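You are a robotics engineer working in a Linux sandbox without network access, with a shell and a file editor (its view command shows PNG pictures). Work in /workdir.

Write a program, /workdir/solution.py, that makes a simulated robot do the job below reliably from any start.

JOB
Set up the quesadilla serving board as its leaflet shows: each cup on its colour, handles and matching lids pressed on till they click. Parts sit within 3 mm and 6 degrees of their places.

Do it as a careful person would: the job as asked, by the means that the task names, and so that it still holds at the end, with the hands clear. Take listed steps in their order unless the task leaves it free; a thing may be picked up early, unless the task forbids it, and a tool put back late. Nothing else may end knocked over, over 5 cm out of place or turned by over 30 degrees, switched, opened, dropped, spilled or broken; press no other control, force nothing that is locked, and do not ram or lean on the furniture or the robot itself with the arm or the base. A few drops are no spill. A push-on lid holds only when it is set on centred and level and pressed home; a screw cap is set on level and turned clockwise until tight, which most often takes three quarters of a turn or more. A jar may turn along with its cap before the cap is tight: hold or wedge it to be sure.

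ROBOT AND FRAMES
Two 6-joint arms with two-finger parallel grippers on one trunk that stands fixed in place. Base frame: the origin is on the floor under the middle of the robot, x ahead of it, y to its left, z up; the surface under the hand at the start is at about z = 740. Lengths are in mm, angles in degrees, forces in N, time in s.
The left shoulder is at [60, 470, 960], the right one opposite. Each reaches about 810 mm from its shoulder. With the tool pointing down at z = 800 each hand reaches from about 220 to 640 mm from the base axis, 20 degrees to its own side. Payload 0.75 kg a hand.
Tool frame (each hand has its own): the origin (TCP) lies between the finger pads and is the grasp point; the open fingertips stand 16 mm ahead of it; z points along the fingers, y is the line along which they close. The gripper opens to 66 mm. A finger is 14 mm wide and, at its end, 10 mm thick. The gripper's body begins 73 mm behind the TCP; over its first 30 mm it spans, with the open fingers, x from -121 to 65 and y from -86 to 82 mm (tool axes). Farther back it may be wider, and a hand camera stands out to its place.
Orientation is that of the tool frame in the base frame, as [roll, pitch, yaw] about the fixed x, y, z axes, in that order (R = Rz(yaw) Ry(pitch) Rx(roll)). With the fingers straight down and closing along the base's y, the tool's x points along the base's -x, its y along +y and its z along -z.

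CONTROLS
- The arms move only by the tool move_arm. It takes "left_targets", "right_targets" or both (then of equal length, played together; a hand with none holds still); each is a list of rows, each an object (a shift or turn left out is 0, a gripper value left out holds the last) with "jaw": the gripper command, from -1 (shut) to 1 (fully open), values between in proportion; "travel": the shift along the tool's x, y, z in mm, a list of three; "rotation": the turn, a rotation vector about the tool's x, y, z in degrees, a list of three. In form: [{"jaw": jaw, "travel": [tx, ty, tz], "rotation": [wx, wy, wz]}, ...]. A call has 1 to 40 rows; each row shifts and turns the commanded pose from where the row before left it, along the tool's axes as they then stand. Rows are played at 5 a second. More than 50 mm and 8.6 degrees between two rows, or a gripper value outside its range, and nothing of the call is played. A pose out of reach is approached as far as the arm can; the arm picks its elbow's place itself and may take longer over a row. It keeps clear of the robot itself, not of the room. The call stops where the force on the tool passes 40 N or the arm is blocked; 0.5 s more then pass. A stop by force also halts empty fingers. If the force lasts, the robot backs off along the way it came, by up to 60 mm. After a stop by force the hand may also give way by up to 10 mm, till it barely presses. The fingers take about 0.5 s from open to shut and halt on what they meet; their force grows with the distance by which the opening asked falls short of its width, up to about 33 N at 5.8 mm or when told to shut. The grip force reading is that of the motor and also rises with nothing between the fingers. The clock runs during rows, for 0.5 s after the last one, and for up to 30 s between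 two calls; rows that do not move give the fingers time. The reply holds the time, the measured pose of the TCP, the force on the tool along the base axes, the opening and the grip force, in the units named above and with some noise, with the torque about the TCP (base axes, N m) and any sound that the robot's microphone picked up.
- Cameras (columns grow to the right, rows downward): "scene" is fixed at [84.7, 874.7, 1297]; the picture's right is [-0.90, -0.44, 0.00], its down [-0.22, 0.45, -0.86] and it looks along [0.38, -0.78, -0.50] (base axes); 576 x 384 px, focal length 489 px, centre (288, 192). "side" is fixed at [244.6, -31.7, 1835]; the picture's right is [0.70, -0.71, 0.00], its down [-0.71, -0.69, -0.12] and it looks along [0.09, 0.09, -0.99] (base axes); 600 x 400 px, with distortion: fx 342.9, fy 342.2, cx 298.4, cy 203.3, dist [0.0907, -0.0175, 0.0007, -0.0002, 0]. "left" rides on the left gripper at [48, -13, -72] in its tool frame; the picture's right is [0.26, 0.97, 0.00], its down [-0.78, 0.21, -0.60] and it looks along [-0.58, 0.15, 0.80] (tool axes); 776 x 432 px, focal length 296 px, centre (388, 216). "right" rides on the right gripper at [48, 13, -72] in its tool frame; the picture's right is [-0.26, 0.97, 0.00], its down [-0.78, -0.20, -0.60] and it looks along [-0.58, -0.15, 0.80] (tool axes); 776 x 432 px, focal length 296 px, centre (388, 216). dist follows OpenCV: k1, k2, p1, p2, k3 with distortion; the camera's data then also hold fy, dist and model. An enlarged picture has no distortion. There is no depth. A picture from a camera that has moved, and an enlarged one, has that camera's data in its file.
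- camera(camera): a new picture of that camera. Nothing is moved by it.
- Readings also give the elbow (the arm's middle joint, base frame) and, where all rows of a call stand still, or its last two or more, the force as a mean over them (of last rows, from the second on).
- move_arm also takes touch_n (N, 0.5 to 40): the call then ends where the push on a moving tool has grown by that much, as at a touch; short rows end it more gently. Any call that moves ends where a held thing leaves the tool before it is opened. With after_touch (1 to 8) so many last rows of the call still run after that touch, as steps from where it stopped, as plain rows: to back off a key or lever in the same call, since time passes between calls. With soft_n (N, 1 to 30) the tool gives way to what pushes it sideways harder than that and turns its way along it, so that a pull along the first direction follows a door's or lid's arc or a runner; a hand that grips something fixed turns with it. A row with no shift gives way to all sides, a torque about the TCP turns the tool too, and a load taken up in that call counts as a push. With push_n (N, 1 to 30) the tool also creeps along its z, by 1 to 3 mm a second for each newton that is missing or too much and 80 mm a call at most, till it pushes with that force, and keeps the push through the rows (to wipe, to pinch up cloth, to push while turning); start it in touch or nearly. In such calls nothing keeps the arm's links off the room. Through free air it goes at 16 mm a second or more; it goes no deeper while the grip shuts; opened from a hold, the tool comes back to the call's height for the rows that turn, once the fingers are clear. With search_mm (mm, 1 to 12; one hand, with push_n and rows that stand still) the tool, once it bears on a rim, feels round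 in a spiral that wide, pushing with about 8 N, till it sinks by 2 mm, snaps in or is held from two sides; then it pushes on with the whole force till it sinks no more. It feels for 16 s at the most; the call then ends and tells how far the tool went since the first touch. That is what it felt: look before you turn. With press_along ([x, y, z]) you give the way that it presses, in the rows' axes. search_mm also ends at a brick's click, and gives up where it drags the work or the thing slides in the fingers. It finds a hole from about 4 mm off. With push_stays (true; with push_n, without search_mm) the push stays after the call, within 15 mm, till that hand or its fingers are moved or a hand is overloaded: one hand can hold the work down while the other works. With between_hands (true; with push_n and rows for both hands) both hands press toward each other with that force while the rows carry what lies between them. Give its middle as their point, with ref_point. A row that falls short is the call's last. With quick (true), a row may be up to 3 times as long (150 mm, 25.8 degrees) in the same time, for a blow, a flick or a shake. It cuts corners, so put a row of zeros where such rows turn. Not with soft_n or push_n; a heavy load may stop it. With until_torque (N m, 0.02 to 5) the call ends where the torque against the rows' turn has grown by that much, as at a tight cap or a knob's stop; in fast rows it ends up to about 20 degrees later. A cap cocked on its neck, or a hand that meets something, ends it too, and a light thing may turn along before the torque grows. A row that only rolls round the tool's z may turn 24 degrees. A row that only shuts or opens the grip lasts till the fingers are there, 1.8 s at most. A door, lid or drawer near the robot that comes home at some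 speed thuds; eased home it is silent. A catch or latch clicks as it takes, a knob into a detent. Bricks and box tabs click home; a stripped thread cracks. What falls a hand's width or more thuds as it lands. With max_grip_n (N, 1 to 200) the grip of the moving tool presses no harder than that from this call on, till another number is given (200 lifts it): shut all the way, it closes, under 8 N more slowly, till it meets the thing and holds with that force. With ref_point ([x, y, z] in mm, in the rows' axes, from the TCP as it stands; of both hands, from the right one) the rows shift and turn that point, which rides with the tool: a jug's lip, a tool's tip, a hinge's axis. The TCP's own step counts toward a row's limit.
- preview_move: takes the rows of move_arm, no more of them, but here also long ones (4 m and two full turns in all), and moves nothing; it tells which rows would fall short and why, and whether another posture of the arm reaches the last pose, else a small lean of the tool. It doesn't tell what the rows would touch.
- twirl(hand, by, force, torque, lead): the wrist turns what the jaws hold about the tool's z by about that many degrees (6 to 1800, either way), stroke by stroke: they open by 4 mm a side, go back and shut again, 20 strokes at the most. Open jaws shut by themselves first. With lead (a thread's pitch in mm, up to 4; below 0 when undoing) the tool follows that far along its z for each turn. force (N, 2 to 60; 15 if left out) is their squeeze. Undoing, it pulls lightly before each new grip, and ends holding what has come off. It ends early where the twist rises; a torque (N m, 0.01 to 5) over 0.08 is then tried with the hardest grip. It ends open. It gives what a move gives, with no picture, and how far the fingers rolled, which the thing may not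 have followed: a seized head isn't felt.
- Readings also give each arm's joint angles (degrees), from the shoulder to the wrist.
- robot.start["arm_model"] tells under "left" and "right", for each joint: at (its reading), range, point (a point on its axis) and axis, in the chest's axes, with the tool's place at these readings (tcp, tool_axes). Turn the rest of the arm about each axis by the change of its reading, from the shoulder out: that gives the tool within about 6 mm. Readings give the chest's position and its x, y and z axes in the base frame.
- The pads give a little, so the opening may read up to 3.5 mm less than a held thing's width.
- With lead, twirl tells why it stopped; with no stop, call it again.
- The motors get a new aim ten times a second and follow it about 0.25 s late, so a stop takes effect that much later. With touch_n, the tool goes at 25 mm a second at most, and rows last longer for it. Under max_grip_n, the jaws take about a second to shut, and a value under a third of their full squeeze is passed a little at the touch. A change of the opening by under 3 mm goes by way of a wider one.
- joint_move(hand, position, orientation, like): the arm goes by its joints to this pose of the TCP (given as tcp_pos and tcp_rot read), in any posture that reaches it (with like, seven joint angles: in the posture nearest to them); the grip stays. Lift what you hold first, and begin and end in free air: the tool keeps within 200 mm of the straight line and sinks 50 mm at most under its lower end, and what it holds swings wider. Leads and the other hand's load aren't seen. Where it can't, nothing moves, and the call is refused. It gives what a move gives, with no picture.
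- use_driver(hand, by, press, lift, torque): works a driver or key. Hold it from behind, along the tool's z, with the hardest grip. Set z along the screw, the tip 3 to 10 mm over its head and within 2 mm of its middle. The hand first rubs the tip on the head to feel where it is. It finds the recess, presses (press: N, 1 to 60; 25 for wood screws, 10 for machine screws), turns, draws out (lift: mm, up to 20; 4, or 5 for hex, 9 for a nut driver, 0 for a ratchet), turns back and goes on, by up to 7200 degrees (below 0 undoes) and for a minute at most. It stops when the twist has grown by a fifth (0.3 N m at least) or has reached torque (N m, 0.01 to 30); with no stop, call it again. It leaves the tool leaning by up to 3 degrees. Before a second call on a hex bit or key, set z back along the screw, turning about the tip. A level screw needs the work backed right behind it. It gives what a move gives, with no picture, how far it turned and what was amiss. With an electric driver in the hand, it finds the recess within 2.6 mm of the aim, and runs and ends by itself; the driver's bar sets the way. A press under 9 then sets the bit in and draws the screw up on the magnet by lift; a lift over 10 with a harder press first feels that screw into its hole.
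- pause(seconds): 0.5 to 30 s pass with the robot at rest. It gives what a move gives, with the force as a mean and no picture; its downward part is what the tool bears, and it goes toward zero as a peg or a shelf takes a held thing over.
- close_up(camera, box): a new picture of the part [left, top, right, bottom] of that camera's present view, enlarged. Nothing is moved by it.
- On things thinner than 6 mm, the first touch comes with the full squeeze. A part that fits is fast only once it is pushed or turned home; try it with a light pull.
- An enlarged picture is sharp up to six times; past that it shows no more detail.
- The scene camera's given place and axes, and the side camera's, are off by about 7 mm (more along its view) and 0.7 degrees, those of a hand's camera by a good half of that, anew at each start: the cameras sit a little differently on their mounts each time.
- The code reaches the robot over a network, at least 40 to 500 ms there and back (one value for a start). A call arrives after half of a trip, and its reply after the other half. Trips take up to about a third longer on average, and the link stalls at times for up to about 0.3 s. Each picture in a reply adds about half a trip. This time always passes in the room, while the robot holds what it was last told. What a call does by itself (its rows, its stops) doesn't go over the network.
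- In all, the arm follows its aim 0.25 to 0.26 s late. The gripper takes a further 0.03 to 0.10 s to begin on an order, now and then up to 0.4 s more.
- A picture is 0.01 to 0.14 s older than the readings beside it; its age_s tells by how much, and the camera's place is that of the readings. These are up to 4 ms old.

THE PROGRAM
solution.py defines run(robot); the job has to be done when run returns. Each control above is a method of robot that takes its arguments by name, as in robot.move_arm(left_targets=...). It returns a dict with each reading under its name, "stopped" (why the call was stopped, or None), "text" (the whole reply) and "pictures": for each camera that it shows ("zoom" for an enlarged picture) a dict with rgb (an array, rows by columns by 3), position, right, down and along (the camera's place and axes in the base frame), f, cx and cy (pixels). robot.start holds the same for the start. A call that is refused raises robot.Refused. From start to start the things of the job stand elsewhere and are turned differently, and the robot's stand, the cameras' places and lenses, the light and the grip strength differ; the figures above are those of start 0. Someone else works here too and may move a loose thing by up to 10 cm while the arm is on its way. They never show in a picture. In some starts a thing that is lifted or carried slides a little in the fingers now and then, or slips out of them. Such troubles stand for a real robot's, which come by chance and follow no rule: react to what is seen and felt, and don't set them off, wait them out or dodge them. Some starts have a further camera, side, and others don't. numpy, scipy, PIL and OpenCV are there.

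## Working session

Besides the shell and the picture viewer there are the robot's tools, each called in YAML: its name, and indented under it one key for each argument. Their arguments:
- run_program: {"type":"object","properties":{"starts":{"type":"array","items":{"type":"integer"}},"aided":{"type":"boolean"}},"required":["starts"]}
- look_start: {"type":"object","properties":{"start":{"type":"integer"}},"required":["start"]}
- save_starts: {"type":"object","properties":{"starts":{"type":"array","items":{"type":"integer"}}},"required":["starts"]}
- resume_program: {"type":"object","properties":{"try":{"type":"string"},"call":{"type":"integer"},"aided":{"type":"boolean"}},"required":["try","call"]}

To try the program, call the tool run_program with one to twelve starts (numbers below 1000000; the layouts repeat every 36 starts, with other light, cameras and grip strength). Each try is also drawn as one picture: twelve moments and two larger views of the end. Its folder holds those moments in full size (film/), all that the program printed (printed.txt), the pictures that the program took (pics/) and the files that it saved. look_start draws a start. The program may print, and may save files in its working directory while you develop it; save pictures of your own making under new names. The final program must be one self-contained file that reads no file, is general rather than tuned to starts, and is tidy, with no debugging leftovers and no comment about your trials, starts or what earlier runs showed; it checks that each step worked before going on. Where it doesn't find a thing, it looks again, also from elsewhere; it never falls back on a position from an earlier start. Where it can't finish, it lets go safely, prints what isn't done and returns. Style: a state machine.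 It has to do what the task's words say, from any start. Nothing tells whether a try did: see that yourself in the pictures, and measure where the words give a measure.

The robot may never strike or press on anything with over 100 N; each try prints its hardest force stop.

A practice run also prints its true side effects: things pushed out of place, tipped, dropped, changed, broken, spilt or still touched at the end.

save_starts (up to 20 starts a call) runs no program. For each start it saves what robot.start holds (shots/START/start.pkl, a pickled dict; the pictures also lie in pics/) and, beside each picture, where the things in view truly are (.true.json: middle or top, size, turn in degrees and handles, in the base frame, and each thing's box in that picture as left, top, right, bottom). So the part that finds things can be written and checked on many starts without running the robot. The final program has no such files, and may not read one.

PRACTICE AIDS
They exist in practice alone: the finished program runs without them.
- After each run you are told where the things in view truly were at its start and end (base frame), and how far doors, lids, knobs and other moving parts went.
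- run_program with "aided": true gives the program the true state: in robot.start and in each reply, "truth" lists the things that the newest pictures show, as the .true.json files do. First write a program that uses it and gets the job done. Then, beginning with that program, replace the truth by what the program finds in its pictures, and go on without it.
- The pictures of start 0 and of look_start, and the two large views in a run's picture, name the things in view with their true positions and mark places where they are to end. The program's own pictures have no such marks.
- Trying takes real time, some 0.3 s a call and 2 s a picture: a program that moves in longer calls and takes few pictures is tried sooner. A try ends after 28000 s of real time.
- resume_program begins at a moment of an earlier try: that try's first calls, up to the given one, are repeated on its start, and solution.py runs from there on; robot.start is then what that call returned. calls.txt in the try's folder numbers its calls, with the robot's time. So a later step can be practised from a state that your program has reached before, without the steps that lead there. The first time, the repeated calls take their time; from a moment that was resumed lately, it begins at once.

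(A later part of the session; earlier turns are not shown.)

```bash
cd /workdir/dev; cat p7_job.py
```

```text
# ---------------------------------------------------------------- the job

State = enum.Enum("State", "CALIBRATE SURVEY CHOOSE SEARCH APPROACH GRASP ALIGN INSERT RELEASE CHECK RECOVER INSPECT FINISH DONE")
TRIES, SETBACKS = 8, 60
FOUND = 0.45
GIVES = (0.0, 3.0)
# How far each sort of part may be off after it has been put down: shifts and turns along its own axes.
PLAY = {"handle": (0.8, 0.8, 0.5, 0, 0, 1), "divider": (0.8, 0.8, 1.5, 0, 0, 1.5), "cup": (2.5, 2.5, 3, 7, 7, 0),
        "lid": (1.5, 1.5, 0.5, 0, 0, 0), "spoon": (0.5, 0.5, 0.5, 2.5, 2.5, 2.5), "quesadilla": (3, 3, 0.5, 1, 0, 2.5)}
CALIBRATION_SIGHTS = ((230, -50, 5), (220, 0, 35), (200, 100, 15), (210, 45, 28), (190, 10, 12))
SURVEY_SIGHTS = ((620, 70, 0), (640, 270, 0), (480, 290, 0), (330, 270, 0), (430, 250, 90))


class Job:
    """The state machine. Each state is a method that returns the next state."""

    def __init__(self, robot):
        self.robot, self.world = robot, World()
        self.arms = {hand: Arm(robot, hand) for hand in HANDS}
        self.arm = self.arms["right"]
        self.seats = [Seat(kind, local, self.world.board, kind.depth, n)
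                      for n, step in enumerate(LEAFLET_STEPS) for kind, local in step]
        self.pictures, self.hints, self.unchecked, self.loosened = [], [], [], set()
        self.goal = self.seat = self.origin = self.part = self.carry = self.aim = None
        self.calibrated = self.touched = False
        self.setbacks = self.inspections = 0

    def run(self):
        state = State.CALIBRATE
        while state is not State.DONE:
            try:
                state = self.step(state)
            except (Trouble, self.robot.Refused) as trouble:
                print(f"{state.name}: {trouble}")
                self.setbacks += 1
                state = State.DONE if state is State.FINISH else State.RECOVER if self.setbacks < SETBACKS else State.FINISH

    def step(self, state):
        return getattr(self, state.name.lower())()

    # ---- looking

    def use(self, hand):
        """Makes room for one arm by parking the other."""
        if self.arm.hand != hand:
            self.arm.travel(parked(self.arm.hand))
            self.arms[hand].take({**self.arm.reply, "text": ""})
            self.arm = self.arms[hand]
            self.arm.lose_command()
        return self.arm

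    def peer(self, point, distance, yaw=0.0, lean=0.0):
        """A view of a point from the hand in use, if it can reach a place for that."""
        arm = self.arm
        T = peering(arm.hand, point, distance, yaw, lean)
        if T is None:
            return None
        arm.travel(T, None if arm.load else WIDE_OPEN)
        view = arm.look()
        view.blockers += [(arm.load.kind.shape, arm.load.T)] if arm.load else []
        return view

    def lose(self, thing):
        """Gives up what is known of a thing's place, and looks there first."""
        self.hints.insert(0, thing.T[:3, 3])
        if thing is self.world.board:
            self.world.board_yaw = yaw_of(thing.T)
        thing.carrier = thing.local = None

    def refit(self, thing, view, shifted, turned):
        """Corrects the pose of a thing on the table by a view, or finds that it has gone."""
        fit = self.world.fit_standing(view, thing, thing.T, shifted, turned)
        if fit.support < FOUND:
            self.world.mistaken.append((thing.kind, thing.T))
            self.lose(thing)
            raise Trouble(f"the {thing.kind.title} is not where it was")
        thing.put(fit.T)

    def refit_load(self, view):
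        """Finds how the held part sits between the fingers now."""
        part, fits = self.arm.load, []
        T = view.tool @ clamped(self.carry.held, inv(part.local))
        for slide in (1.0, 5.0):
            spread = about(view.tool @ PADS, T, [slide, 0.4, slide, 0.8, 1.4 * slide, 0.8])
            spread[5] *= not part.kind.round
            fits.append(self.world.fit([view], part, T, spread))
        fit = fits[fits[1].support > max(fits[0].support + 0.1, 0.5)]
        if fit.support > 0.35:
            part.put(fit.T, self.arm)

    # ---- finding the things

    def calibrate(self):
        """Finds the board and, by views of it from many sides, where each hand truly is."""
        self.pictures, sightings, board = [], [], None
        for hand in HANDS:
            arm, side = self.use(hand), SIDE[hand]
            first = (400, (40, 160, -80)[self.setbacks % 3], BOARD_Z) if board is None else board[:3, 3]
            for yaw in (45, -20, 90):
                if self.peer(first, 320, yaw * side, 14) and arm.calibration.fit_mount(arm.picture, round(arm.opening)):
                    break
            view = arm.calibration.view(arm.picture, fingers(round(arm.opening)))
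            if board is None:
                board = sweep_board(view, Plan(200, 640, -340, 340, 3.0), np.arange(0, 360, 4), BOARD.shape.marks)[0][1]
            board = self.sight_board(view, board, sightings)
            for x, y, yaw in SURVEY_SIGHTS:
                point = (x, board[1, 3] + y * side - 40 * (side < 0), TABLE_Z)
                if self.peer(point, 300, yaw * side - heading(hand, point), 8 * (x > 600)):
                    self.pictures.append((arm, arm.picture))
        self.world.board.put(board)
        self.calibrated = True
        return State.SURVEY

    def sight_board(self, view, board, sightings):
        """Adds the sightings of the arm in use, beginning with the given view; returns the board's pose."""
        arm, count, misses = self.arm, 0, 0
        for sight in (None,) + CALIBRATION_SIGHTS:
            view = self.peer(board[:3, 3], sight[0], sight[1] * SIDE[arm.hand], sight[2]) if sight else view
            if view:
                self.pictures.append((arm, arm.picture))
                spread = np.array([8, 8, 8, 2.5, 2.5, 2.5]) * (0.4 if count else 1)
                fit = track([view], BOARD.shape, board, about(view.tool, board, spread))
                if fit.support < 0.6:
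                    misses += 1
                else:
                    sightings.append(Sighting(arm.calibration, view, fit))
                    board, misfit = calibrate([each.calibration for each in self.arms.values()], sightings, board)
                    count += 1
            if misses > 1 or count and misfit.max() > 3:
                raise Trouble("the views of the board do not agree")
        if count < 3:
            raise Trouble(f"the {arm.hand} hand sees too little of the board")
        return board

    def survey(self):
        """Finds the parts in the pictures taken so far."""
        views = [arm.calibration.view(picture, fingers(round(WIDE_OPEN))) for arm, picture in self.pictures]
        middle = self.world.board.T[1, 3]
        self.hints = self.world.find(views, Plan(220, 780, middle - 540, middle + 440, 3.0), 0.52)
        return State.CHOOSE

    def search(self):
        """Looks for the missing things at the next likely place."""
        x, y = self.hints.pop(0)[:2]
        if not self.arm.load and y * SIDE[self.arm.hand] < (-110 if x < 520 else -30):
            self.use("left" if y > 0 else "right")
        views = [self.peer((x, y, TABLE_Z), 330, yaw, 10) for yaw in (-50, 50)]
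        views = [view for view in views if view]
        if views:
            self.world.find(views, Plan(max(x - 260, 200), min(x + 260, 780), y - 260, y + 260, 3.0), 0.46)
        return State.CHOOSE

    def comb(self):
        """Plans a search of the whole table."""
        places = [np.array([x, y]) for x in (370, 600) for y in range(-540, 541, 180)]
        self.hints = sorted(places, key=lambda place: (place[1] * SIDE[self.arm.hand] < 0, abs(place[1])))

    # ---- deciding

    def choose(self):
        """Decides which part goes where next, and by which hand."""
        world = self.world
        if not world.missing():
            self.hints = []
        if self.hints:
            return State.SEARCH
        if self.arm.load:
            return self.go_on_with_load()
        self.note_pops()
        if self.unchecked and world.board.located:
            return State.CHECK
        due = [seat for seat in self.seats if not seat.part and seat.tries < TRIES and not self.lacks_cup(seat)]
        if not due:
            return State.INSPECT
        due = [seat for seat in due if seat.step == due[0].step]
        seated = [seat.part for seat in self.seats]
        loose = [part for part in world.things(*seated) if any(part.kind is seat.kind for seat in due)]
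        ready = [seat for seat in due if any(part.kind is seat.kind for part in loose)]
        if not ready or not world.board.located:
            for seat in due:
                seat.tries += TRIES // 2
            self.comb()
            return State.CHOOSE
        gaps = {seat: [apart(seat.T, part.T) for part in loose] for seat in ready}
        self.goal = goal = max(ready, key=lambda seat: (seat.tries > 0 and min(gaps[seat]) < 12, sum(gaps[seat])))
        loose = [part for part in loose if part.kind is goal.kind]
        loose = [part for part in loose if apart(part.T, goal.T) < 12] or loose
        for give in GIVES:
            self.part, self.carry, self.seat = plan_move(world, loose, goal, self.stops(goal), give)
            if self.part:
                return State.APPROACH
        raise Trouble(f"no way found to bring a {goal.kind.title} to its place")

    def note_pops(self):
        """A pop means that a pressed part near the hand may have come loose: it is to be pressed again."""
        for place in [place for sound, place in self.arm.sounds if sound == "pop"]:
            for seat in self.seats:
                if seat.kind.clicks and seat.part and seat.part.located and apart(seat.T, place) < 100:
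                    self.loosened.add(seat.part)
                    seat.part, seat.tries = None, seat.tries + 1
        self.arm.sounds = []

    def cup_under(self, seat):
        return next(other for other in self.seats if other.kind is CUPS[seat.kind.colour]).part

    def lacks_cup(self, seat):
        return seat.kind.name == "lid" and not self.cup_under(seat)

    def stops(self, goal):
        """Free places where a part can be put down on its way to the goal."""
        kind, board, rack = goal.kind, self.world.board, self.world.rack
        stops = [Seat(kind, local, rack, RACK.height - local[2, 3]) for other, local in RACK_SEATS if other is kind]
        if kind in (DIVIDER, SPOON, QUESADILLA):
            stops += [seat for seat in self.seats if seat.kind is kind and seat is not goal]
        if kind.colour:
            stops += [Seat(kind, flat(u, v, 0, yaw), board) for u, v in ((-85, -72), (-85, 72), (-40, -72), (-40, 72))
                      for yaw in ((0,) if kind is not HANDLE else (0, 30, -30))]
        return [stop for stop in stops if stop.located and self.world.is_free(Thing(kind), stop.T, stop.carrier)]

    def delivery(self, seat):
        """The grip with which the held part can be brought to a seat."""
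        part = self.arm.load
        grip = letting_go(part.kind, inv(part.local))
        for give in GIVES if seat.located else ():
            best = stance(Room(self.world.things(part), give), self.arm.hand, part.kind, seat.T, [grip], True)
            if best is not NO_GRIP:
                return best
        return NO_GRIP

    def go_on_with_load(self):
        """Goes on with the held part; if its place can't be reached, it is put down at a stop, or put back."""
        goal, found = self.goal, self.world.board.located
        if not found and goal.tries < TRIES:
            goal.tries += TRIES // 2
            self.comb()
            return State.CHOOSE
        for seat in ([self.seat] + self.stops(goal) if found and goal.tries < TRIES else []) + [self.origin]:
            grip = self.delivery(seat)
            if grip is not NO_GRIP and goal.tries < 2 * TRIES:
                goal.tries += seat is not self.seat
                self.seat, self.aim = seat, shift(seat.correction) @ grip.pose @ self.arm.load.local
                return State.ALIGN
        return State.FINISH

    # ---- taking a part

    def approach(self):
        """Goes over the part, and makes sure of its pose from far and from near."""
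        part, arm, grip = self.part, self.use(self.carry.hand), self.carry.grip.pose
        planned = part.T
        arm.travel(looking(part.T @ grip, False), WIDE_OPEN)
        for near in (False, True):
            if near:
                arm.move(looking(part.T @ grip, True), 14, rest=2)
            view = arm.look()
            self.refit(part.carrier or part, view, *((1.5, 1.2) if near else (5, 4)))
            if part.carrier is self.world.board:
                fit = self.world.fit([view], part, part.T, [2, 2, 0, 0, 0, 0 if part.kind.round else 2])
                part.put(fit.T, part.carrier)
            if apart(part.T, planned) > 12:
                return State.CHOOSE
        return State.GRASP

    def grasp(self):
        arm, part, grip = self.arm, self.part, self.carry.grip
        kind, T = part.kind, part.T @ grip.pose
        arm.move(shift(z=12) @ T @ shift(z=-8), 4, jaws=grip.opening, rest=2)
        arm.move(shift(z=5) @ T, 6)
        arm.settle(T, 1.8)
        slid = offset(grip.pose, inv(part.T) @ arm.tool)
        if norm(slid[:3]) > 5:
            raise Trouble(f"the hand does not get to the {kind.title}")
        arm.set_jaws(0, kind.squeeze)
        if not arm.holds(kind):
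            arm.play([{}] * 5)
        if not arm.holds(kind):
            self.lose(part)
            raise Trouble(f"the fingers missed the {kind.title}")
        sunk = part.carrier.kind.height - part.local[2, 3] if part.carrier else 0.0
        self.origin = Seat(kind, part.local, part.carrier, sunk * (sunk > 3))
        arm.load, part.carrier, part.local = part, arm, clamped(self.carry.held, nudge(self.carry.held, slid))
        if part in self.loosened and apart(part.T, self.goal.T) < 5:
            arm.move(shift(z=5) @ arm.tool, 2.5, learn=False)
            if arm.press(20) or not arm.sounds:
                self.seat, self.aim = self.goal, inv(self.goal.T) @ self.origin.T
                return State.RELEASE
        arm.lift(45)
        if not arm.holds(kind):
            raise Trouble(f"the {kind.title} has left the fingers")
        return State.CHOOSE

    # ---- placing it

    def target(self):
        """The pose that the part is to have."""
        T = self.seat.T @ self.aim
        if self.seat is self.goal and self.seat.kind.name == "lid":
            T[:2, 3] = self.cup_under(self.seat).T[:2, 3]
        return T

    def above(self, height):
        """The tool's pose that holds the part so high over its place."""
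        return shift(z=height) @ self.target() @ inv(self.arm.load.local)

    def height(self):
        return self.arm.load.T[2, 3] - self.target()[2, 3]

    def sight(self, shifted, turned):
        """Measures the held part and its place in one picture."""
        arm, world = self.arm, self.world
        if not arm.holds(arm.load.kind):
            raise Trouble(f"the {arm.load.kind.title} has left the fingers")
        view = arm.look()
        self.refit_load(view)
        if self.seat.carrier:
            self.refit(self.seat.carrier, view, shifted, turned)
        if self.seat is self.goal and self.seat.kind.name == "lid":
            cup = self.cup_under(self.seat)
            fit = world.fit([view], cup, cup.T, [0.7, 0.7, 0, 0, 0, 0])
            if fit.support > FOUND and fit.seen > 15:
                cup.put(fit.T, world.board)

    def align(self):
        """Carries the part over its place and brings it in line with it."""
        arm, depth = self.arm, self.seat.depth
        top = max(apply(thing.T, thing.kind.shape.corners)[:, 2].max() for thing in self.world.things(arm.load))
        arm.travel(self.above(max(top + 8 - self.target()[2, 3], depth + 26)))
        self.sight(3, 2)
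        arm.move(self.above(depth + 11), 8)
        self.sight(1, 0.6)
        if self.height() > depth + 22:
            raise Trouble(f"something holds up the {arm.load.kind.title}")
        arm.move(self.above(depth + 6), 3)
        return State.INSERT

    def insert(self):
        """Lowers the part into its place and, if it is of that sort, presses it home."""
        kind = self.seat.kind
        if self.seat is self.goal and kind.clicks:
            self.press_on()
        elif self.seat.depth and kind in (DIVIDER, SPOON):
            self.push_in()
        else:
            self.set_down()
        T = self.arm.load.T
        if not self.arm.clicked() and not (-9 < self.height() < 4 and apart(T, self.target()) < 6 and lean_of(T) < 9):
            raise Trouble(f"the {kind.title} does not go down into its place")
        return State.RELEASE

    def enter(self):
        """Lowers the part till it is just in its seat, or rests lightly on the rim."""
        self.arm.settle(self.above(self.seat.depth + 3), 1.0)
        if not self.arm.clicked():
            self.arm.move(self.above(self.seat.depth - 3.5), 1.5, learn=False)

    def feel(self, force):
        return self.arm.press(force, search_mm=3 + min(self.goal.tries, 4) / 2)

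    def push_in(self):
        self.enter()
        self.arm.press(3)
        if self.height() > 4:
            self.feel(7)
            self.sight(1, 0.6)

    def press_on(self):
        arm = self.arm
        self.enter()
        clicked = arm.clicked() or self.feel(14)
        if not clicked and self.height() < 3 and apart(arm.load.T, self.target()) < 3:
            clicked = arm.press(22)
        if not clicked:
            raise Trouble(f"the {self.seat.kind.title} did not click")

    def set_down(self):
        arm, depth = self.arm, self.seat.depth
        if depth:
            arm.settle(self.above(depth + 3), 1.3)
        arm.move(self.above(4), 3)
        arm.settle(self.above(1), 0.9)
        if self.height() > 3.5 and apart(arm.load.T, self.target()) < 3:
            arm.press(3)
        if self.height() > 3.5 and apart(arm.load.T, self.target()) < 3:
            self.feel(6)

    def release(self):
        arm, part, seat = self.arm, self.arm.load, self.seat
        if part in self.loosened:
            self.loosened.remove(part)
            arm.sounds = []
        arm.set_jaws(letting_go(part.kind, None).opening)
        part.put(self.target(), seat.carrier)
        self.touched = True
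        arm.load, self.unchecked, T = None, [(part, seat)] if seat.carrier is self.world.board else [], arm.tool
        if seat is self.goal and part.kind.clicks:
            seat.part = part
        arm.lift(32)
        arm.move(looking(T, False), 15, jaws=WIDE_OPEN, rest=2, learn=False)
        return State.CHOOSE

    # ---- checking

    def check(self):
        """Looks whether parts of one sort have stayed where they were put."""
        kind = self.unchecked[0][0].kind
        checked = [(part, seat) for part, seat in self.unchecked if part.kind is kind]
        views = self.views_of([part for part, _ in checked])
        self.unchecked = [pair for pair in self.unchecked if pair not in checked]
        for part, seat in checked:
            seen = self.measure(views, part)
            if kind.clicks and seat.part:
                continue
            if seat.step is not None and (seat is self.goal or seat.part):
                seat.part = part if seen and self.is_in_place(part, seat) else None
                if not seat.part:
                    seat.tries += 1
                    seat.correction -= 0.7 * offset(seat.local, part.local)[0] * (kind is QUESADILLA)
            if not seen:
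                print(f"A {kind.title} has not stayed where it was put.")
                self.lose(part)
        return State.CHOOSE

    def views_of(self, parts):
        """Views of parts on the board, each brought in line with the board."""
        board, kind, views = self.world.board, parts[0].kind, []
        point = np.mean([apply(part.T, (0, 0, kind.height / 2)) for part in parts], 0)
        near = len(parts) == 1 and norm(self.arm.tool[:3, 3] - point) < 140
        if not near and point[1] * SIDE[self.arm.hand] < -120:
            self.use("left" if point[1] > 0 else "right")
        across = (yaw_of(board.T) - heading(self.arm.hand, point) + 90) % 180 - 90
        sights = [] if near and kind not in (SPOON, QUESADILLA) else [(170, across)] if near else [(220, across), (270, 0)]
        for sight in [None] * near + sights:
            view = self.peer(point, *sight) if sight else self.arm.look()
            if view:
                self.refit(board, view, 2, 1)
                views.append((view, inv(board.T) @ view.frame))
        for view, frame in views:
            view.frame = board.T @ frame
        return [view for view, _ in views]

    def measure(self, views, part):
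        """Corrects the pose of a part on the board; tells whether it is there, as far as the views show."""
        fit = self.world.fit(views, part, part.T, PLAY[part.kind.name])
        if fit.seen < 10:
            return True
        if fit.support > FOUND:
            part.put(fit.T, self.world.board)
        return fit.support > 0.35

    def is_in_place(self, part, seat):
        """Whether a part is within its bounds; one with much play has to be well within them at first."""
        kind = part.kind
        bound = 2.2 if kind in (SPOON, QUESADILLA) and seat.tries < 4 and not seat.part else 2.9
        points = [(0, 0, 0), (0, 0, kind.height / 2)]
        away = np.linalg.norm(apply(part.local, points) - apply(seat.local, points), axis=1).max()
        turned = min(norm(offset(seat.local @ turn(2, yaw), part.local)[3:]) for yaw in (0, 180))
        return away < bound + kind.round and (lean_of(part.local) if kind.round else turned) < 2 * bound

    def recover(self):
        """After a setback: gets the hand clear, and notes a part that it has lost."""
        arm, part = self.arm, self.arm.load
        if self.goal:
            self.goal.tries += 1
        arm.play([{}] * 2)
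        if part and part.kind.clicks and arm.clicked():
            return State.RELEASE
        if part and not arm.holds(part.kind):
            self.lose(part)
            arm.load = None
        if not arm.load and arm.opening < WIDE_OPEN - 8:
            arm.set_jaws(arm.opening + 8)
        arm.anchored = False
        if arm.tool[2, 3] < CLEAR_Z + 20:
            arm.lift(40)
        return State.CHOOSE if self.calibrated else State.CALIBRATE

    def inspect(self):
        """Has the parts that stand loosely looked at once more, since placing one may have moved another."""
        self.inspections += 1
        if self.touched and self.inspections < 5:
            self.unchecked = [(seat.part, seat) for seat in self.seats if seat.part and seat.kind in (SPOON, QUESADILLA)]
        self.touched = False
        return State.CHOOSE if self.unchecked and self.world.board.located else State.FINISH

    def finish(self):
        """Puts down what is still held, takes the hands away and tells what isn't done."""
        arm = self.arm
        for seat in self.seats:
            if not seat.part:
                print(f"Not done: a {seat.kind.title} is not in its place.")
        if arm.load:
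            for _ in range(4):
                arm.press(3)
            arm.set_jaws(arm.opening + 12)
            arm.load = None
            arm.lift(40)
        arm.travel(parked(arm.hand))
        return State.DONE


def run(robot):
    Job(robot).run()
```

```bash
cd /workdir/dev; cat p3_seeing.py p4_arm.py
```

```text
# ---------------------------------------------------------------- finding things

class Plan:
    """A level grid over a part of the table, onto which views are laid."""

    def __init__(self, x0, x1, y0, y1, cell):
        self.cell, self.corner = cell, np.array([x0, y0], float)
        self.y, self.x = np.mgrid[y0:y1:cell, x0:x1:cell]

    def lay(self, view, image, z):
        """The image as it lies on the plane at height z, and where that plane is in sight."""
        points = np.stack([self.x, self.y, z + 0 * self.x], -1)
        pixels = view.project(points).astype(np.float32)
        ahead = (points - view.eye) @ view.frame[:3, 2] > 30
        free = cv2.remap(view.free, pixels, None, cv2.INTER_NEAREST, borderValue=0) * ahead
        return cv2.remap(image, pixels, None, cv2.INTER_LINEAR, borderMode=cv2.BORDER_REPLICATE), free.astype(np.float32)

    def correlate(self, maps, points, weights, yaw):
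        """For each place of a turned pattern of points: the sum of the maps under them, with their weights."""
        cells = np.rint(apply(turn(2, yaw), points)[:, :2] / self.cell).astype(int)
        half = np.abs(cells).max()
        total = 0
        for image, weight in zip(maps, weights):
            kernel = np.zeros((2 * half + 1, 2 * half + 1), np.float32)
            np.add.at(kernel, (cells[:, 1] + half, cells[:, 0] + half), weight)
            total = total + cv2.filter2D(image, -1, kernel, borderType=cv2.BORDER_CONSTANT)
        return total

    def peaks(self, scores, yaws, z, count, apart):
        """The best poses in a stack of score maps, one for each yaw."""
        scores = np.array(scores)
        best, found = scores.max(0), []
        for _ in range(count):
            row, column = np.unravel_index(best.argmax(), best.shape)
            x, y = self.x[row, column], self.y[row, column]
            found.append((float(best[row, column]), flat(x, y, z, yaws[scores[:, row, column].argmax()])))
            best[np.hypot(self.x - x, self.y - y) < apart] = -np.inf
        return found


def sweep_board(view, plan, yaws, marks):
    """Poses at which the board's marks match the slopes of brightness and redness in a view."""
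    image, free = plan.lay(view, view.smooth(1.0), BOARD_Z - 2)
    image, free = cv2.GaussianBlur(image, (0, 0), 1.0), cv2.erode(free, np.ones((3, 3)))
    maps = []
    for channel in (0, 1):
        slope = [cv2.Sobel(image[..., channel], -1, *order) / 8 for order in ((1, 0), (0, 1))]
        maps += [s / (np.hypot(*slope) + 0.05) * free for s in slope]
    scores = []
    for yaw in yaws:
        inward = apply(turn(2, yaw), marks[:, 6:9])
        weights = [inward[:, axis] * marks[:, 9 + channel] * marks[:, 12] for channel in (0, 1) for axis in (0, 1)]
        scores.append(plan.correlate(maps, marks[:, :3], weights, yaw) / marks[:, 12].sum())
    return plan.peaks(scores, yaws, BOARD_Z, 4, 20)


def about(frame, T, sigma):
    """Nudges of T that amount to nudges of another frame with the given standard deviations."""
    D = inv(frame) @ T
    R, p = D[:3, :3].T, D[:3, 3]
    swing = np.cross(np.eye(3), p).T * RAD
    return np.block([[R, R @ swing], [np.zeros((3, 3)), R]]) * np.asarray(sigma, float)


class Calibration:
    """What turns one arm's readings into true poses: joint offsets, a last small nudge, the camera's mount."""

    SPREAD = np.array([1.5, 1.5, 1.5, 2.5, 2.5, 2.5, 1.0, 1.0, 1.0, 0.3, 0.3, 0.3])

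    def __init__(self, hand):
        self.hand, self.values, self.mount = hand, np.zeros(12), nominal_mount(hand)

    def true(self, reading, values=None):
        values = self.values if values is None else values
        return nudge(forward(self.hand, inverse(self.hand, reading) + values[:6]), values[6:])

    def reading(self, true):
        return forward(self.hand, inverse(self.hand, true @ inv(nudge(np.eye(4), self.values[6:]))) - self.values[:6])

    def view(self, picture, hand_shape):
        reading = camera_frame(picture) @ inv(nominal_mount(self.hand))
        tool = self.true(reading)
        view = View(picture, tool @ self.mount, [(hand_shape, tool)])
        view.reading, view.tool = reading, tool
        return view

    def fit_mount(self, picture, opening):
        """Finds the camera's place on the hand from the fingers' outline."""
        nominal = nominal_mount(self.hand)
        fit = track([View(picture, nominal)], fingers(opening, True), np.eye(4), [4, 3, 4, 0.35, 0.35, 0.35])
        if fit.support > 0.65:
            self.mount = inv(fit.T) @ nominal
        return fit.support > 0.65


class Sighting:
    """The board's pose in a hand's tool frame, at a reading of that arm."""

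    def __init__(self, calibration, view, fit):
        self.calibration, self.reading, self.board = calibration, view.reading, inv(view.tool) @ fit.T
        noise = about(view.tool, fit.T, [0.4, 0.4, 0.4, 0.12, 0.12, 0.12])
        covariance = np.linalg.inv(fit.information + 1e-4 * np.eye(6)) + noise @ noise.T
        self.whiten = np.linalg.cholesky(np.linalg.inv(covariance)).T


def calibrate(calibrations, sightings, board):
    """Adjusts both arms and the board's place to all sightings; returns the board and each sighting's misfit."""
    def misfits(x):
        placed = flat(x[0], x[1], BOARD_Z, x[2])
        values = {c: x[3 + 12 * i:15 + 12 * i] for i, c in enumerate(calibrations)}
        return np.array([s.whiten @ offset(s.calibration.true(s.reading, values[s.calibration]) @ s.board, placed)
                         for s in sightings])

    spread = np.tile(Calibration.SPREAD, len(calibrations))
    start = np.concatenate([[board[0, 3], board[1, 3], yaw_of(board)]] + [c.values for c in calibrations])
    x = least_squares(lambda x: np.r_[misfits(x).ravel(), x[3:] / spread], start, xtol=1e-5, ftol=1e-5).x
    for i, calibration in enumerate(calibrations):
        calibration.values = x[3 + 12 * i:15 + 12 * i]
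    return flat(x[0], x[1], BOARD_Z, x[2]), np.sqrt((misfits(x) ** 2).mean(1))


def ramp(value, zero, one):
    return np.clip((value - zero) / (one - zero), 0, 1)


def colours(view):
    """How well each pixel fits each of the things' colours, judged against the table's colour in that view."""
    if not view.classes:
        features = view.smooth(0.8)
        laid, free = Plan(280, 720, -520, 480, 6.0).lay(view, features, TABLE_Z)
        sample = laid[free > 0]
        if len(sample) > 100:
            sample = sample[(sample[:, 2] > 0.09) & (np.abs(sample[:, 1] - 0.13) < 0.14)
                            & (sample[:, 0] > 0.8 * np.percentile(sample[:, 0], 85))]
        table = np.median(sample, 0) if len(sample) > 60 else np.array([1.9, 0.14, 0.2])
        light, red, yellow = (features[..., 0] / table[0]) ** 2, features[..., 1] - table[1], features[..., 2] - table[2]
        pale = ramp(yellow / table[2], -0.25, -0.55) * ramp(red, 0.08, 0.02) * ramp(red, -0.32, -0.24)
        view.classes = {
            "red": ramp(red, 0.3, 0.45) * ramp(yellow, 0.25, 0.1),
            "green": ramp(red, -0.14, -0.26) * ramp(yellow, -0.1, 0.02),
            "white": pale * ramp(light, 0.5, 0.75) * ramp(yellow, -0.42, -0.32),
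            "grey": pale * ramp(light, 1.15, 0.95) * ramp(light, 0.2, 0.3) * ramp(red, -0.03, -0.09),
            "black": ramp(light, 0.45, 0.3) * ramp(np.abs(red + 0.08), 0.2, 0.12) * ramp(yellow, 0.02, -0.06),
            "orange": ramp(yellow / table[2], 0.6, 1.5) * ramp(red, -0.12, -0.04) * ramp(light, 0.25, 0.45),
        }
    return view.classes


def patch(x0, x1, y0, y1, step=4.0):
    return np.array([(x, y, 0) for x in np.arange(x0, x1 + 0.1, step) for y in np.arange(y0, y1 + 0.1, step)])


def bar(x0, x1, y):
    """Points along both sides of a part, from x0 to x1 on either end."""
    return np.array([(x * sx, y * sy, 0) for x in np.arange(x0, x1 + 0.1, 3) for sx in (1, -1) for sy in (1, -1)])


DISC = np.vstack([ring(6, 6), ring(13, 12), ring(20, 18)])
# For each sort of thing: the yaws to try, and level layers (height, points with its colour, points without).
PATTERNS = {
    "cup": ((0,), [(28, DISC, ring(35, 30))]),
    "lid": ((0,), [(9, DISC, ring(33, 30))]),
    "handle": (range(0, 180, 8), [(35, bar(0, 45, 2), np.vstack([bar(0, 45, 17), bar(60, 66, 2)]))]),
    "quesadilla": (range(0, 180, 8), [(50, bar(0, 20, 1.5), bar(0, 20, 13)), (40, bar(28, 38, 1.5), bar(28, 38, 13)),
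                                      (24, bar(44, 50, 1.5), bar(60, 66, 1.5))]),
    "rack": (range(0, 360, 6), [(18, np.vstack([patch(-66, 66, -92, -48), bar(66, 69, 0), bar(66, 69, 20)]),
                                 np.vstack([patch(-70, 70, -108, -104), patch(80, 84, -95, 45), patch(-84, -80, -95, 45),
                                            patch(-70, 70, 56, 60)]))]),
}


def mosaic(views, plan, colour, z):
    """How well the colour fits each cell of a level plane, by the views that see it best."""
    total, weight = 0, 1e-3
    for view in views:
        image, free = plan.lay(view, colours(view)[colour].astype(np.float32), z)
        height = view.eye[2] - z
        distance = np.sqrt((plan.x - view.eye[0]) ** 2 + (plan.y - view.eye[1]) ** 2 + height ** 2)
        quality = free * (height / distance) ** 4 * (300 / distance) ** 2
        total, weight = total + image * quality, weight + quality
    return (total / weight).astype(np.float32)


def sweep_colour(views, plan, kind, count, floor=TABLE_Z):
    """The poses at which a thing's colour pattern fits best, with their scores."""
    yaws, layers = PATTERNS[kind.name]
    scores = 0
    for z, inside, outside in layers:
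        image = mosaic(views, plan, kind.colour, floor + z)
        weights = np.r_[np.full(len(inside), 1 / len(inside)), np.full(len(outside), -1 / len(outside))] / len(layers)
        scores = scores + np.array([plan.correlate([image], np.vstack([inside, outside]), [weights], yaw) for yaw in yaws])
    return plan.peaks(scores, yaws, floor, count, 20)


def best_views(views, shape, T, count, blockers=()):
    """The views that show most of a shape, most closely and from above."""
    points = apply(T, shape.corners[::max(1, len(shape.corners) // 24)])

    def worth(view):
        ray = view.eye - points.mean(0)
        return view.sees(points, blockers).mean() ** 3 * (ray[2] / norm(ray)) / max(norm(ray), 150)
    ranked = sorted(((worth(view), i) for i, view in enumerate(views)), reverse=True)[:count]
    return [views[i] for value, i in ranked if value > 0.25 * ranked[0][0] and value > 1e-4]


# ---------------------------------------------------------------- moving an arm

LIMITS = np.array([[-100, -110, 18.5, -150, 12, -170], [100, -13, 160, 150, 120, 170]], float)
WIDE_OPEN = 66.0
CLEAR_Z = 848.0


class Trouble(Exception):
    """A step did not go as it should."""


def within_limits(q, slack=0.0):
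    return bool((q > LIMITS[0] - slack).all() and (q < LIMITS[1] + slack).all())


def can_reach(hand, T):
    return norm(wrist(hand, T)) < REACH and within_limits(inverse(hand, T))


def drawn_in(hand, T, spare=0.0):
    """The pose, drawn level toward the shoulder as far as is needed to reach it."""
    w = wrist(hand, T)
    room = np.sqrt(max((REACH - spare) ** 2 - w[2] ** 2, 1.0))
    return shift(*(w[:2] * min(0.0, room / norm(w[:2]) - 1))) @ T


def heading(hand, point):
    way = np.asarray(point, float) - SHOULDER[hand]
    return np.arctan2(way[1], way[0]) / RAD


def parked(hand):
    point = (340, 500 * SIDE[hand], 1030)
    return flat(*point, heading(hand, point)) @ pose(DOWN)


def peering(hand, point, distance, yaw=0.0, lean=0.0):
    """A pose from which the hand's camera sees a point, clear of the fingers. The line of sight is turned
    by yaw from the arm's heading and leans by lean, and also outward as far as the arm needs."""
    sight = turn(2, yaw) @ turn(1, -lean) @ pose(DOWN) @ shift(z=-distance) @ turn(1, 14) @ shift(*-nominal_mount(hand)[:3, 3])
    for outward in range(0, 60, 3):
        T = flat(*point, heading(hand, point)) @ turn(1, -outward) @ sight
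        if can_reach(hand, T):
            return T
    return None


def line(A, B, step, twist=0.0):
    """Poses from after A up to B. The twist is the part of the turn that is made about the upright."""
    rest = rotvec(inv(A) @ turn(2, -twist) @ B)
    count = int(max(1, np.ceil(max(norm(B[:3, 3] - A[:3, 3]) / step, (abs(twist) + norm(rest)) / (0.2 * step)))))
    return [pose(turn(2, twist * t)[:3, :3] @ A[:3, :3] @ rot(rest * t), A[:3, 3] + t * (B[:3, 3] - A[:3, 3]))
            for t in np.arange(1, count + 1) / count]


def swing(hand, A, B, step):
    """A way from A to B that keeps a held part upright, or else one on which all joints turn evenly."""
    qa, qb = inverse(hand, A), inverse(hand, B)
    near = (qb[0] - qa[0]) - (qb[5] - qa[5])
    D = B[:3, :3] @ A[:3, :3].T
    twist = np.arctan2(D[1, 0] - D[0, 1], D[0, 0] + D[1, 1]) / RAD
    twist += 360 * round((near - twist) / 360)
    way = [drawn_in(hand, T, -4.0) for T in line(A, B, step, twist)]
    joints = np.array([qa] + [inverse(hand, T) for T in way])
    if within_limits(joints, 3.5) and np.abs(np.diff(joints, axis=0)).max() < 30:
        return way
    return [forward(hand, q) for q in np.linspace(qa, qb, len(way) + 2)[1:]]


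class Arm:
    """One arm. Poses given to it are true ones. Its joints stick, so each is commanded ahead of where it
    is to come to rest, by a lead that depends on the way it moves; a trim takes up the rest."""

    LEADS = np.array([[-0.15, 0.0, -0.7, -0.15, -0.25, -0.2], [0.15, -0.35, -0.05, 0.2, 0.25, 0.2]])
    SLACK = np.array([0.08, 0.5, 0.25, 0.15, 0.15, 0.15])
    EASY = np.array([0, -0.9, -0.5, 0, 0, 0])
    located = True

    def __init__(self, robot, hand):
        self.robot, self.hand, self.calibration = robot, hand, Calibration(hand)
        self.rising, self.lifting_lead = np.ones(6, bool), -2.3
        self.bias, self.load, self.sounds = np.zeros(3), None, []
        self.take(robot.start)
        self.lose_command()

    def take(self, reply):
        self.reply, self.opening = reply, reply[self.hand + "_opening"]
        turned = Rotation.from_euler("xyz", reply[self.hand + "_tcp_rot"], degrees=True).as_matrix()
        self.reading = pose(turned, reply[self.hand + "_tcp_pos"] + self.bias)
        self.hear(reply)

    def hear(self, reply):
        heard = " ".join(re.findall("^heard.*", reply["text"], re.MULTILINE))
        self.sounds += [(sound, self.reading) for sound in re.findall("snap|click|pop", heard)]

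    def clicked(self):
        """Whether the last sound was that of something going home."""
        return bool(self.sounds) and self.sounds[-1][0] != "pop"

    def lose_command(self, lag=0.0):
        """A push or a stop of either arm sets the commanded pose anew, to about the measured one."""
        self.command = forward(self.hand, inverse(self.hand, self.reading) + lag)
        self.trim, self.anchored = np.zeros(3), False

    @property
    def tool(self):
        return self.calibration.true(self.reading)

    T = tool

    def look(self):
        reply = self.robot.camera(camera=self.hand)
        self.picture = reply["pictures"][self.hand]
        self.hear(reply)
        view = self.calibration.view(self.picture, fingers(round(self.opening)))
        self.bias = self.bias + np.clip(0.2 * (view.reading - self.reading)[:3, 3], -0.05, 0.05)
        self.reading = view.reading
        return view

    def play(self, rows, **options):
        """Plays rows; returns why they were cut short, if they were."""
        for first in range(0, len(rows), 40):
            self.take(self.robot.move_arm(**{self.hand + "_targets": rows[first:first + 40]}, **options))
            stopped = self.reply["stopped"] or ("out of reach" if "out of reach" in self.reply["text"] else None)
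            if stopped or "push_n" in options or "touch_n" in options:
                self.lose_command(self.EASY * bool(self.reply["stopped"]))
                return stopped
        return None

    def rows_to(self, command):
        rows = []
        for T in line(self.command, command, 42.0):
            step, self.command = offset(self.command, T), T
            rows.append({"travel": step[:3].tolist(), "rotation": step[3:].tolist()})
        return rows

    def follow(self, poses, rest=1, jaws=None, learn=True, **options):
        """Moves through the poses, one in each row."""
        q, rows = inverse(self.hand, self.reading), []
        first = q[1]
        for T in poses:
            aim = self.calibration.reading(T)
            target = inverse(self.hand, aim)
            self.rising = np.where(np.abs(target - q) > self.SLACK, target > q, self.rising)
            q = np.where((target > q) == self.rising, target, q)
            lead = np.where(self.rising, self.LEADS[1], self.LEADS[0])
            lever = norm(wrist(self.hand, aim)[:2]) / 500
            lead[1] += 0.0 if self.rising[1] else self.lifting_lead * lever
            rows += self.rows_to(shift(*self.trim) @ forward(self.hand, target + lead))
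        if jaws is not None:
            rows[0]["jaw"] = jaw_value(jaws)
        stopped = self.play(rows + [{}] * rest, **options)
        if stopped or norm((aim - self.reading)[:3, 3]) > 35:
            raise Trouble(f"the {self.hand} arm did not get there: {stopped or 'it is held back'}")
        reached = inverse(self.hand, self.reading)
        if learn and not self.rising[1]:
            self.lifting_lead += 0.4 * np.clip(target[1] - reached[1], -1, 1) * (reached[1] < first - 0.5)
            learn, reached[1] = reached[1] > first - 2, target[1]
        if learn:
            self.trim = np.clip(self.trim + 0.6 * (aim - forward(self.hand, reached))[:3, 3], -12, 12)

    def move(self, T, step, **options):
        self.follow(line(self.tool, T, step), **options)

    def settle(self, T, within):
        """Comes down to a pose, and corrects itself till it is that near to it, without rising again."""
        for _ in range(4):
            self.move(T, 2.5)
            too_high = (self.tool - T)[2, 3]
            if apart(self.tool, T) < within and too_high < within + 0.7 or self.clicked():
                break
            T = shift(z=min(0.0, too_high - 0.3)) @ T

    def lift(self, height):
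        """Goes straight up, gently at first."""
        A = self.tool
        self.move(shift(z=8) @ A, 3, learn=False)
        self.trim[:2] += 0.7 * np.clip((A - self.tool)[:2, 3], -5, 5)
        self.follow(line(shift(z=8) @ A, shift(z=18) @ A, 5) + line(shift(z=18) @ A, shift(z=height) @ A, 10), learn=self.anchored)

    def press(self, force, **options):
        """Pushes straight down; tells whether a click was heard."""
        down = -UP @ self.tool[:3, :3]
        if not self.play([{}] * (3 if options else 8), push_n=force, press_along=down.tolist(), **options) and force > 5:
            self.play([{"travel": (1.5 * down).tolist()}] * 5, touch_n=0.5)
        return self.clicked()

    def holds(self, kind):
        return max(kind.width - 4, 1.0) < self.opening < kind.width + 2.5

    def travel(self, T, jaws=None):
        """Goes to a pose, over all that stands on the table."""
        points = np.vstack([FINGER_WEDGE] + [solid.corners for solid in HAND_BODY]
                           + ([apply(self.load.local, self.load.kind.shape.corners)] if self.load else []))

        def raised(P):
            return drawn_in(self.hand, shift(z=max(0.0, CLEAR_Z - apply(P, points)[:, 2].min())) @ P, -4.0)

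        A, step = self.tool, 30.0 if self.load else 40.0
        up, over = raised(A), raised(T)
        if not self.anchored:
            self.follow(line(A, up, step), learn=False)
            self.anchor()
            A = up = self.tool
        across = [raised(P) for P in swing(self.hand, up, over, step)]
        self.follow(line(A, up, step) + across + [over] + line(over, T, 0.7 * step), rest=2, jaws=jaws)

    def anchor(self):
        """Makes the commanded pose known again."""
        self.command = drawn_in(self.hand, self.command, 3.0)
        angles = Rotation.from_matrix(self.command[:3, :3]).as_euler("xyz", degrees=True)
        self.take(self.robot.joint_move(hand=self.hand, position=self.command[:3, 3].tolist(), orientation=angles.tolist(),
                                        like=list(self.reply[self.hand + "_joint angles"])))
        self.trim, self.anchored = np.zeros(3), True

    def set_jaws(self, opening, squeeze=200.0):
        """Opens or shuts the jaws, with the joints eased first, so that the hand doesn't spring."""
        ease = self.rows_to(forward(self.hand, inverse(self.hand, self.reading) + self.EASY))
        self.play(ease + [{"jaw": jaw_value(opening)}, {}], max_grip_n=squeeze)


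def jaw_value(opening):
    return float(np.clip(2 * opening / WIDE_OPEN - 1, -1, 1))
```

```bash
cd /workdir/dev; cat p5_plan.py p6_world.py; cat x1.py; cat lg.sh; cat snaps.py; cat mo.py; ls /workdir/runs/018_start9
```

```text
# ---------------------------------------------------------------- planning grips

class Room:
    """The things as obstacles for the hand. The fingers may nudge a part aside by the give."""

    def __init__(self, things, give):
        self.give = give
        self.cloud = np.vstack([apply(thing.T, thing.kind.shape.skin) for thing in things])
        self.slabs = [(thing.kind.shape.solids[0], inv(thing.T)) for thing in things if thing.kind in (BOARD, RACK)]

    def gap(self, solids, points, corners, give=0.0):
        gaps = [solid.depth(points).min(initial=99.0) + give for solid in solids] + [corners[:, 2].min() - TABLE_Z]
        return min(gaps + [slab_.depth(apply(back, corners)).min() for slab_, back in self.slabs])

    def crowding(self, T, opening):
        """A cost for how near the fingers and the hand's body come to things."""
        points = apply(inv(T), self.cloud[np.linalg.norm(self.cloud - T[:3, 3], axis=1) < 190])
        mirrored = np.c_[points[:, 0], np.abs(points[:, 1]) - opening / 2, points[:, 2]]
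        finger = self.gap(FINGER, mirrored[np.abs(points[:, 0]) < 45], apply(T, fingers(round(opening)).corners), self.give)
        corners = apply(T, np.vstack([solid.corners for solid in HAND_BODY]))
        body = self.gap(HAND_BODY, points[points[:, 2] < -45], corners)
        if finger < 0.5 or body < 3:
            return np.inf
        at_leaflet = (corners[:, 0] - 0.3 * (corners[:, 2] - TABLE_Z)).max() - 700
        return (6 * ramp(finger, 6, 0) ** 2 + 6 * ramp(body, 16, 2) ** 2 + 8 * ramp(at_leaflet, 0, 50) ** 2
                + 3 * ramp(corners[:, 2].min(), 785, 755))


Grip = collections.namedtuple("Grip", "cost pose opening")
Carry = collections.namedtuple("Carry", "cost hand grip held")
NO_GRIP, NO_CARRY = Grip(np.inf, None, None), Carry(np.inf, None, None, None)
PADS = shift(*FINGERTIP - (0, 0, 7))


def grip_on(kind, lean, twist=0.0):
    """A way to grip a part, with the tool's pose in the part's frame. The tool leans about the line along
    which the jaws close. If it is also twisted about the upright, the closing jaws turn the part that much."""
    G = flat(0, 0, kind.grip_z, twist) @ turn(1, -lean) @ pose(DOWN) @ inv(PADS)
    return Grip(2.0 * bool(twist) + (twist / 18) ** 2, G, kind.width + kind.spare + 0.6 * abs(twist))


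def clamped(held, G):
    """A part's pose in the hand for a grip G. From the planned grip it can only slide in the plane of the pads."""
    return inv(nudge(held, offset(held, G) * (1, 0, 1, 0, 1, 0)))


def letting_go(kind, held):
    return Grip(0.0, held, kind.width + 0.6 * kind.spare)


def looking(T, near):
    """Where the tool halts to look at what it is to grip at pose T."""
    up, back = (14, 18) if near else (20, 50)
    return shift(z=up) @ T @ shift(z=-back)


def strain(hand, T):
    """A cost for how near to its limits the arm comes at a pose and while lifting from it."""
    if not (can_reach(hand, T) and can_reach(hand, shift(z=45) @ T)
            and within_limits(inverse(hand, drawn_in(hand, shift(z=105) @ T)), 3.0)):
        return np.inf
    q = inverse(hand, T)
    return 3 * ramp(norm(wrist(hand, T)), 540, REACH) ** 2 + (q[5] / 150) ** 4 + (q[3] / 110) ** 4 + ramp(q[4], 40, 12)


def stance(room, hand, kind, T, grips, leaving):
    """The cheapest of the grips on a part that is at a pose; the part's symmetry adds more of them."""
    options = [Grip(cost + strain(hand, T @ turn(2, yaw) @ G), turn(2, yaw) @ G, opening)
               for cost, G, opening in grips for yaw in kind.turns]
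    best = NO_GRIP
    for cost, G, opening in sorted(options, key=lambda option: option.cost):
        if cost >= best.cost:
            break
        cost += room.crowding(T @ G, opening)
        if cost < best.cost and not leaving:
            cost += 0.5 * sum(room.crowding(looking(T @ G, near), WIDE_OPEN) for near in (True, False))
        if cost < best.cost:
            best = Grip(cost, G, opening)
    return best


def plan_carry(room, kind, source, target, twists=(0,), limit=np.inf):
    """The cheapest way for one hand to take a part from one pose to another."""
    best = NO_CARRY
    for lean in kind.leans:
        base, held = (lean / 25) ** 2, grip_on(kind, lean).pose
        for hand in HANDS:
            if base < min(best.cost, limit):
                cost = base + stance(room, hand, kind, target, [letting_go(kind, held)], True).cost
                if cost < min(best.cost, limit):
                    grip = stance(room, hand, kind, source, [grip_on(kind, lean, twist) for twist in twists], False)
                    if cost + grip.cost < min(best.cost, limit):
                        best = Carry(cost + grip.cost, hand, grip, held)
    return best


def twists_of(world, part):
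    """How far a part can be turned where it stands."""
    if part.carrier or part.kind.round:
        return (0,)
    return [0] + [twist for twist in (12, -12, 24, -24, 36, -36, 48, -48) if world.is_free(part, part.T @ turn(2, twist))]


def plan_move(world, parts, goal, stops, give):
    """Which of the parts to take, how, and where to: to the goal, or first to a stop from which it can be passed on."""
    best, cost, kind = (None, None, None), np.inf, goal.kind
    rooms = {part: Room(world.things(part), give) for part in parts}
    for part in parts:
        carry = plan_carry(rooms[part], kind, part.T, goal.T, twists_of(world, part), cost)
        if carry.cost < cost:
            best, cost = (part, carry, goal), carry.cost
    for part in (part for part in parts if part.carrier is not world.board or cost == np.inf):
        for stop in stops if cost > 9 else ():
            onward = plan_carry(rooms[part], kind, stop.T, goal.T, limit=cost - 5)
            if onward.hand:
                carry = plan_carry(rooms[part], kind, part.T, stop.T, twists_of(world, part), cost - 5 - onward.cost)
                if carry.hand:
                    best, cost = (part, carry, stop), carry.cost + onward.cost + 5
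    return best


# ---------------------------------------------------------------- what is known of the table

def upright(T, z):
    return flat(T[0, 3], T[1, 3], z, yaw_of(T))


class World:
    """The board, the rack and the parts, as far as they have been found."""

    def __init__(self):
        self.board, self.rack = Thing(BOARD), Thing(RACK)
        self.parts = [Thing(kind, local, self.rack) for kind, local in RACK_SEATS]
        self.parts += [Thing(kind) for step in LEAFLET_STEPS for kind, _ in step if kind.colour]
        self.board_yaw, self.mistaken = 0.0, []

    def things(self, *left_out):
        return [thing for thing in [self.board, self.rack] + self.parts if thing.located and thing not in left_out]

    def missing(self):
        return [thing for thing in [self.board, self.rack] + self.parts if thing.local is None]

    def riders(self, thing):
        return [part for part in self.parts if part.carrier is thing]

    def shape(self, thing):
        """A thing's shape, together with all that stands in it."""
        return Group([(thing.kind.shape, np.eye(4))] + [(part.kind.shape, part.local) for part in self.riders(thing)])

    def blockers(self, thing, T):
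        return [(other.kind.shape, other.T) for other in self.things(thing, *self.riders(thing)) if apart(other.T, T) < 260]

    def fit(self, views, thing, T, sigma):
        return track(views, self.shape(thing), T, sigma, self.blockers(thing, T))

    def fit_standing(self, view, thing, T, shifted, turned):
        """Fits a thing that stands on the table, allowing for what the calibration leaves."""
        T = upright(T, BOARD_Z if thing is self.board else TABLE_Z + 2 * (thing.kind is QUESADILLA))
        own = np.diag([shifted, shifted, 2.0 * (thing.kind is QUESADILLA), 0, 0, 0 if thing.kind.round else turned])
        spread = np.hstack([own, about(view.tool, T, [0, 0, 1.0, 0.2, 0.2, 0])])
        return self.fit([view], thing, T, spread[:, spread.any(0)])

    def candidates(self, views, plan, thing):
        if thing is self.board:
            outline = BOARD.shape.marks[BOARD.shape.marks[:, 12] == 0.5]
            yaws = self.board_yaw + np.arange(-45, 46, 3)
            return [(1.0, T) for view in views for _, T in sweep_board(view, plan, yaws, outline)]
        wanted = sum(other.kind is thing.kind for other in self.parts)
        return sweep_colour(views, plan, thing.kind, 4 * wanted + 5) if thing.kind.colour else []

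    def spot(self, views, plan, thing):
        """The likeliest poses of a thing in the views, each with its merit, best first."""
        found = []
        for score, T in self.candidates(views, plan, thing):
            near = best_views(views, self.shape(thing), T, 2) if score > 0.15 and self.is_free(thing, T) else []
            fits = [self.fit_standing(view, thing, T, 5, 5) for view in near]
            fits = [fit for fit in fits if fit.seen > 15]
            if fits:
                agreed = len(fits) == 2 and apart(fits[0].T, fits[1].T) < 8
                merit = np.mean([fit.support for fit in fits]) * min(1.0, 0.5 + score) * (1.0 if agreed else 0.8)
                doubted = any(kind is thing.kind and apart(place, T) < 25 for kind, place in self.mistaken)
                found.append((merit - 0.15 * doubted, fits[0].T))
        return sorted(found, key=lambda item: -item[0])

    def find(self, views, plan, enough):
        """Looks for all missing things in the views. Returns places that are worth a closer look."""
        hints, spotted = [], {}
        for thing in self.missing():
            if thing.kind not in spotted:
                spotted[thing.kind] = self.spot(views, plan, thing)
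            free = [(merit, T) for merit, T in spotted[thing.kind] if self.is_free(thing, T)]
            if free and free[0][0] > enough:
                thing.put(free[0][1])
            else:
                hints += [T[:3, 3] for merit, T in free[:2] if merit > 0.28]
        return hints

    def is_free(self, thing, T, *left_out):
        """Whether a thing at this pose would keep clear of the known ones."""
        corners = thing.kind.shape.corners
        core = apply(T, np.vstack([scale * corners + (1 - scale) * corners.mean(0) for scale in (0.2, 0.6)]))
        return not any(solid.depth(apply(inv(other.T), core)).min() < 0
                       for other in self.things(thing, *self.riders(thing), *left_out) for solid in other.kind.shape.solids)
import rec, devlog
def run(robot):
    robot=rec.Recorder(robot); say=devlog.hook(globals(),robot); J=Job(robot); J.run(); print(robot.n,'calls',round(robot.t))
#!/bin/bash
# lg.sh RUN [from to]: short log, or the full log between two call numbers
d=$(ls -d /workdir/runs/$1* /tmp/mock/$1 2>/dev/null|head -1)
if [ -z "$2" ]; then grep -e '=====' -e 'play push' -e '!!' -e 'RELEASE' -e heard -e 'out of reach' -e checked -e 'spot' $d/log.txt | sed -e 's/ | stopped in row . (.* hand)//' -e 's/play push_n=/P/' -e 's/ search_mm=/s/' -e 's/ grip [0-9.]*//' -e 's/the \(left\|right\) went:/went/' -e 's/  */ /g' | cut -c1-170
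else awk -v a=$2 -v b=$3 '$1>=a && $1<=b' $d/log.txt | sed 's/  */ /g' | cut -c1-220; fi
"views of a run with the things as believed then"
import pickle, rec, sol as S, numpy as np
KINDS={k.title:k for k in [S.BOARD,S.RACK,S.HANDLE,S.DIVIDER,S.SPOON,S.QUESADILLA,*S.CUPS.values(),*S.LIDS.values()]}
class Run:
        s.snaps=[]
        with open(path+'/snaps.pkl','rb') as f:
            try:
                while True: s.snaps.append(pickle.load(f))
            except EOFError: pass
        s.calls=[c for c in rec.load(path) if not isinstance(c[2],str)]; s.by={x['n']:x for x in s.snaps}
        s.cal={x['hand']:x['cal'] for x in s.snaps}
    def picture(s,x): return rec.unpack(s.calls[x['n']][2])['pictures'][x['hand']]
    def view(s,x):
        C=S.Calibration(x['hand']); C.values,C.mount=s.cal[x['hand']] if x['state']=='CALIBRATE' else x['cal']
        return C.view(s.picture(x),S.fingers(round(x['op'])))
    def world(s,x):
        W=S.World(); allt=[W.board,W.rack]+W.parts
        for t,(name,T,c) in zip(allt,x['things']):
            t.carrier=t.local=None
            if T is not None: t.put(T,{'board':W.board,'rack':W.rack}.get(c))
            t.where=c
        return W,allt
import sys,cv2,dbg
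d=sys.argv[1]; ids=[int(x) for x in sys.argv[2].split(',')]; cols=int(sys.argv[3]) if len(sys.argv)>3 else 2; s=float(sys.argv[4]) if len(sys.argv)>4 else 1
dbg.grid([cv2.imread(f'{d}/dbg/{i:03d}.jpg') for i in ids],cols,s=s)
calls.txt
dbg
film
film.png
log.txt
pics
printed.txt
rec.pkl
snaps.pkl
solution.py
```

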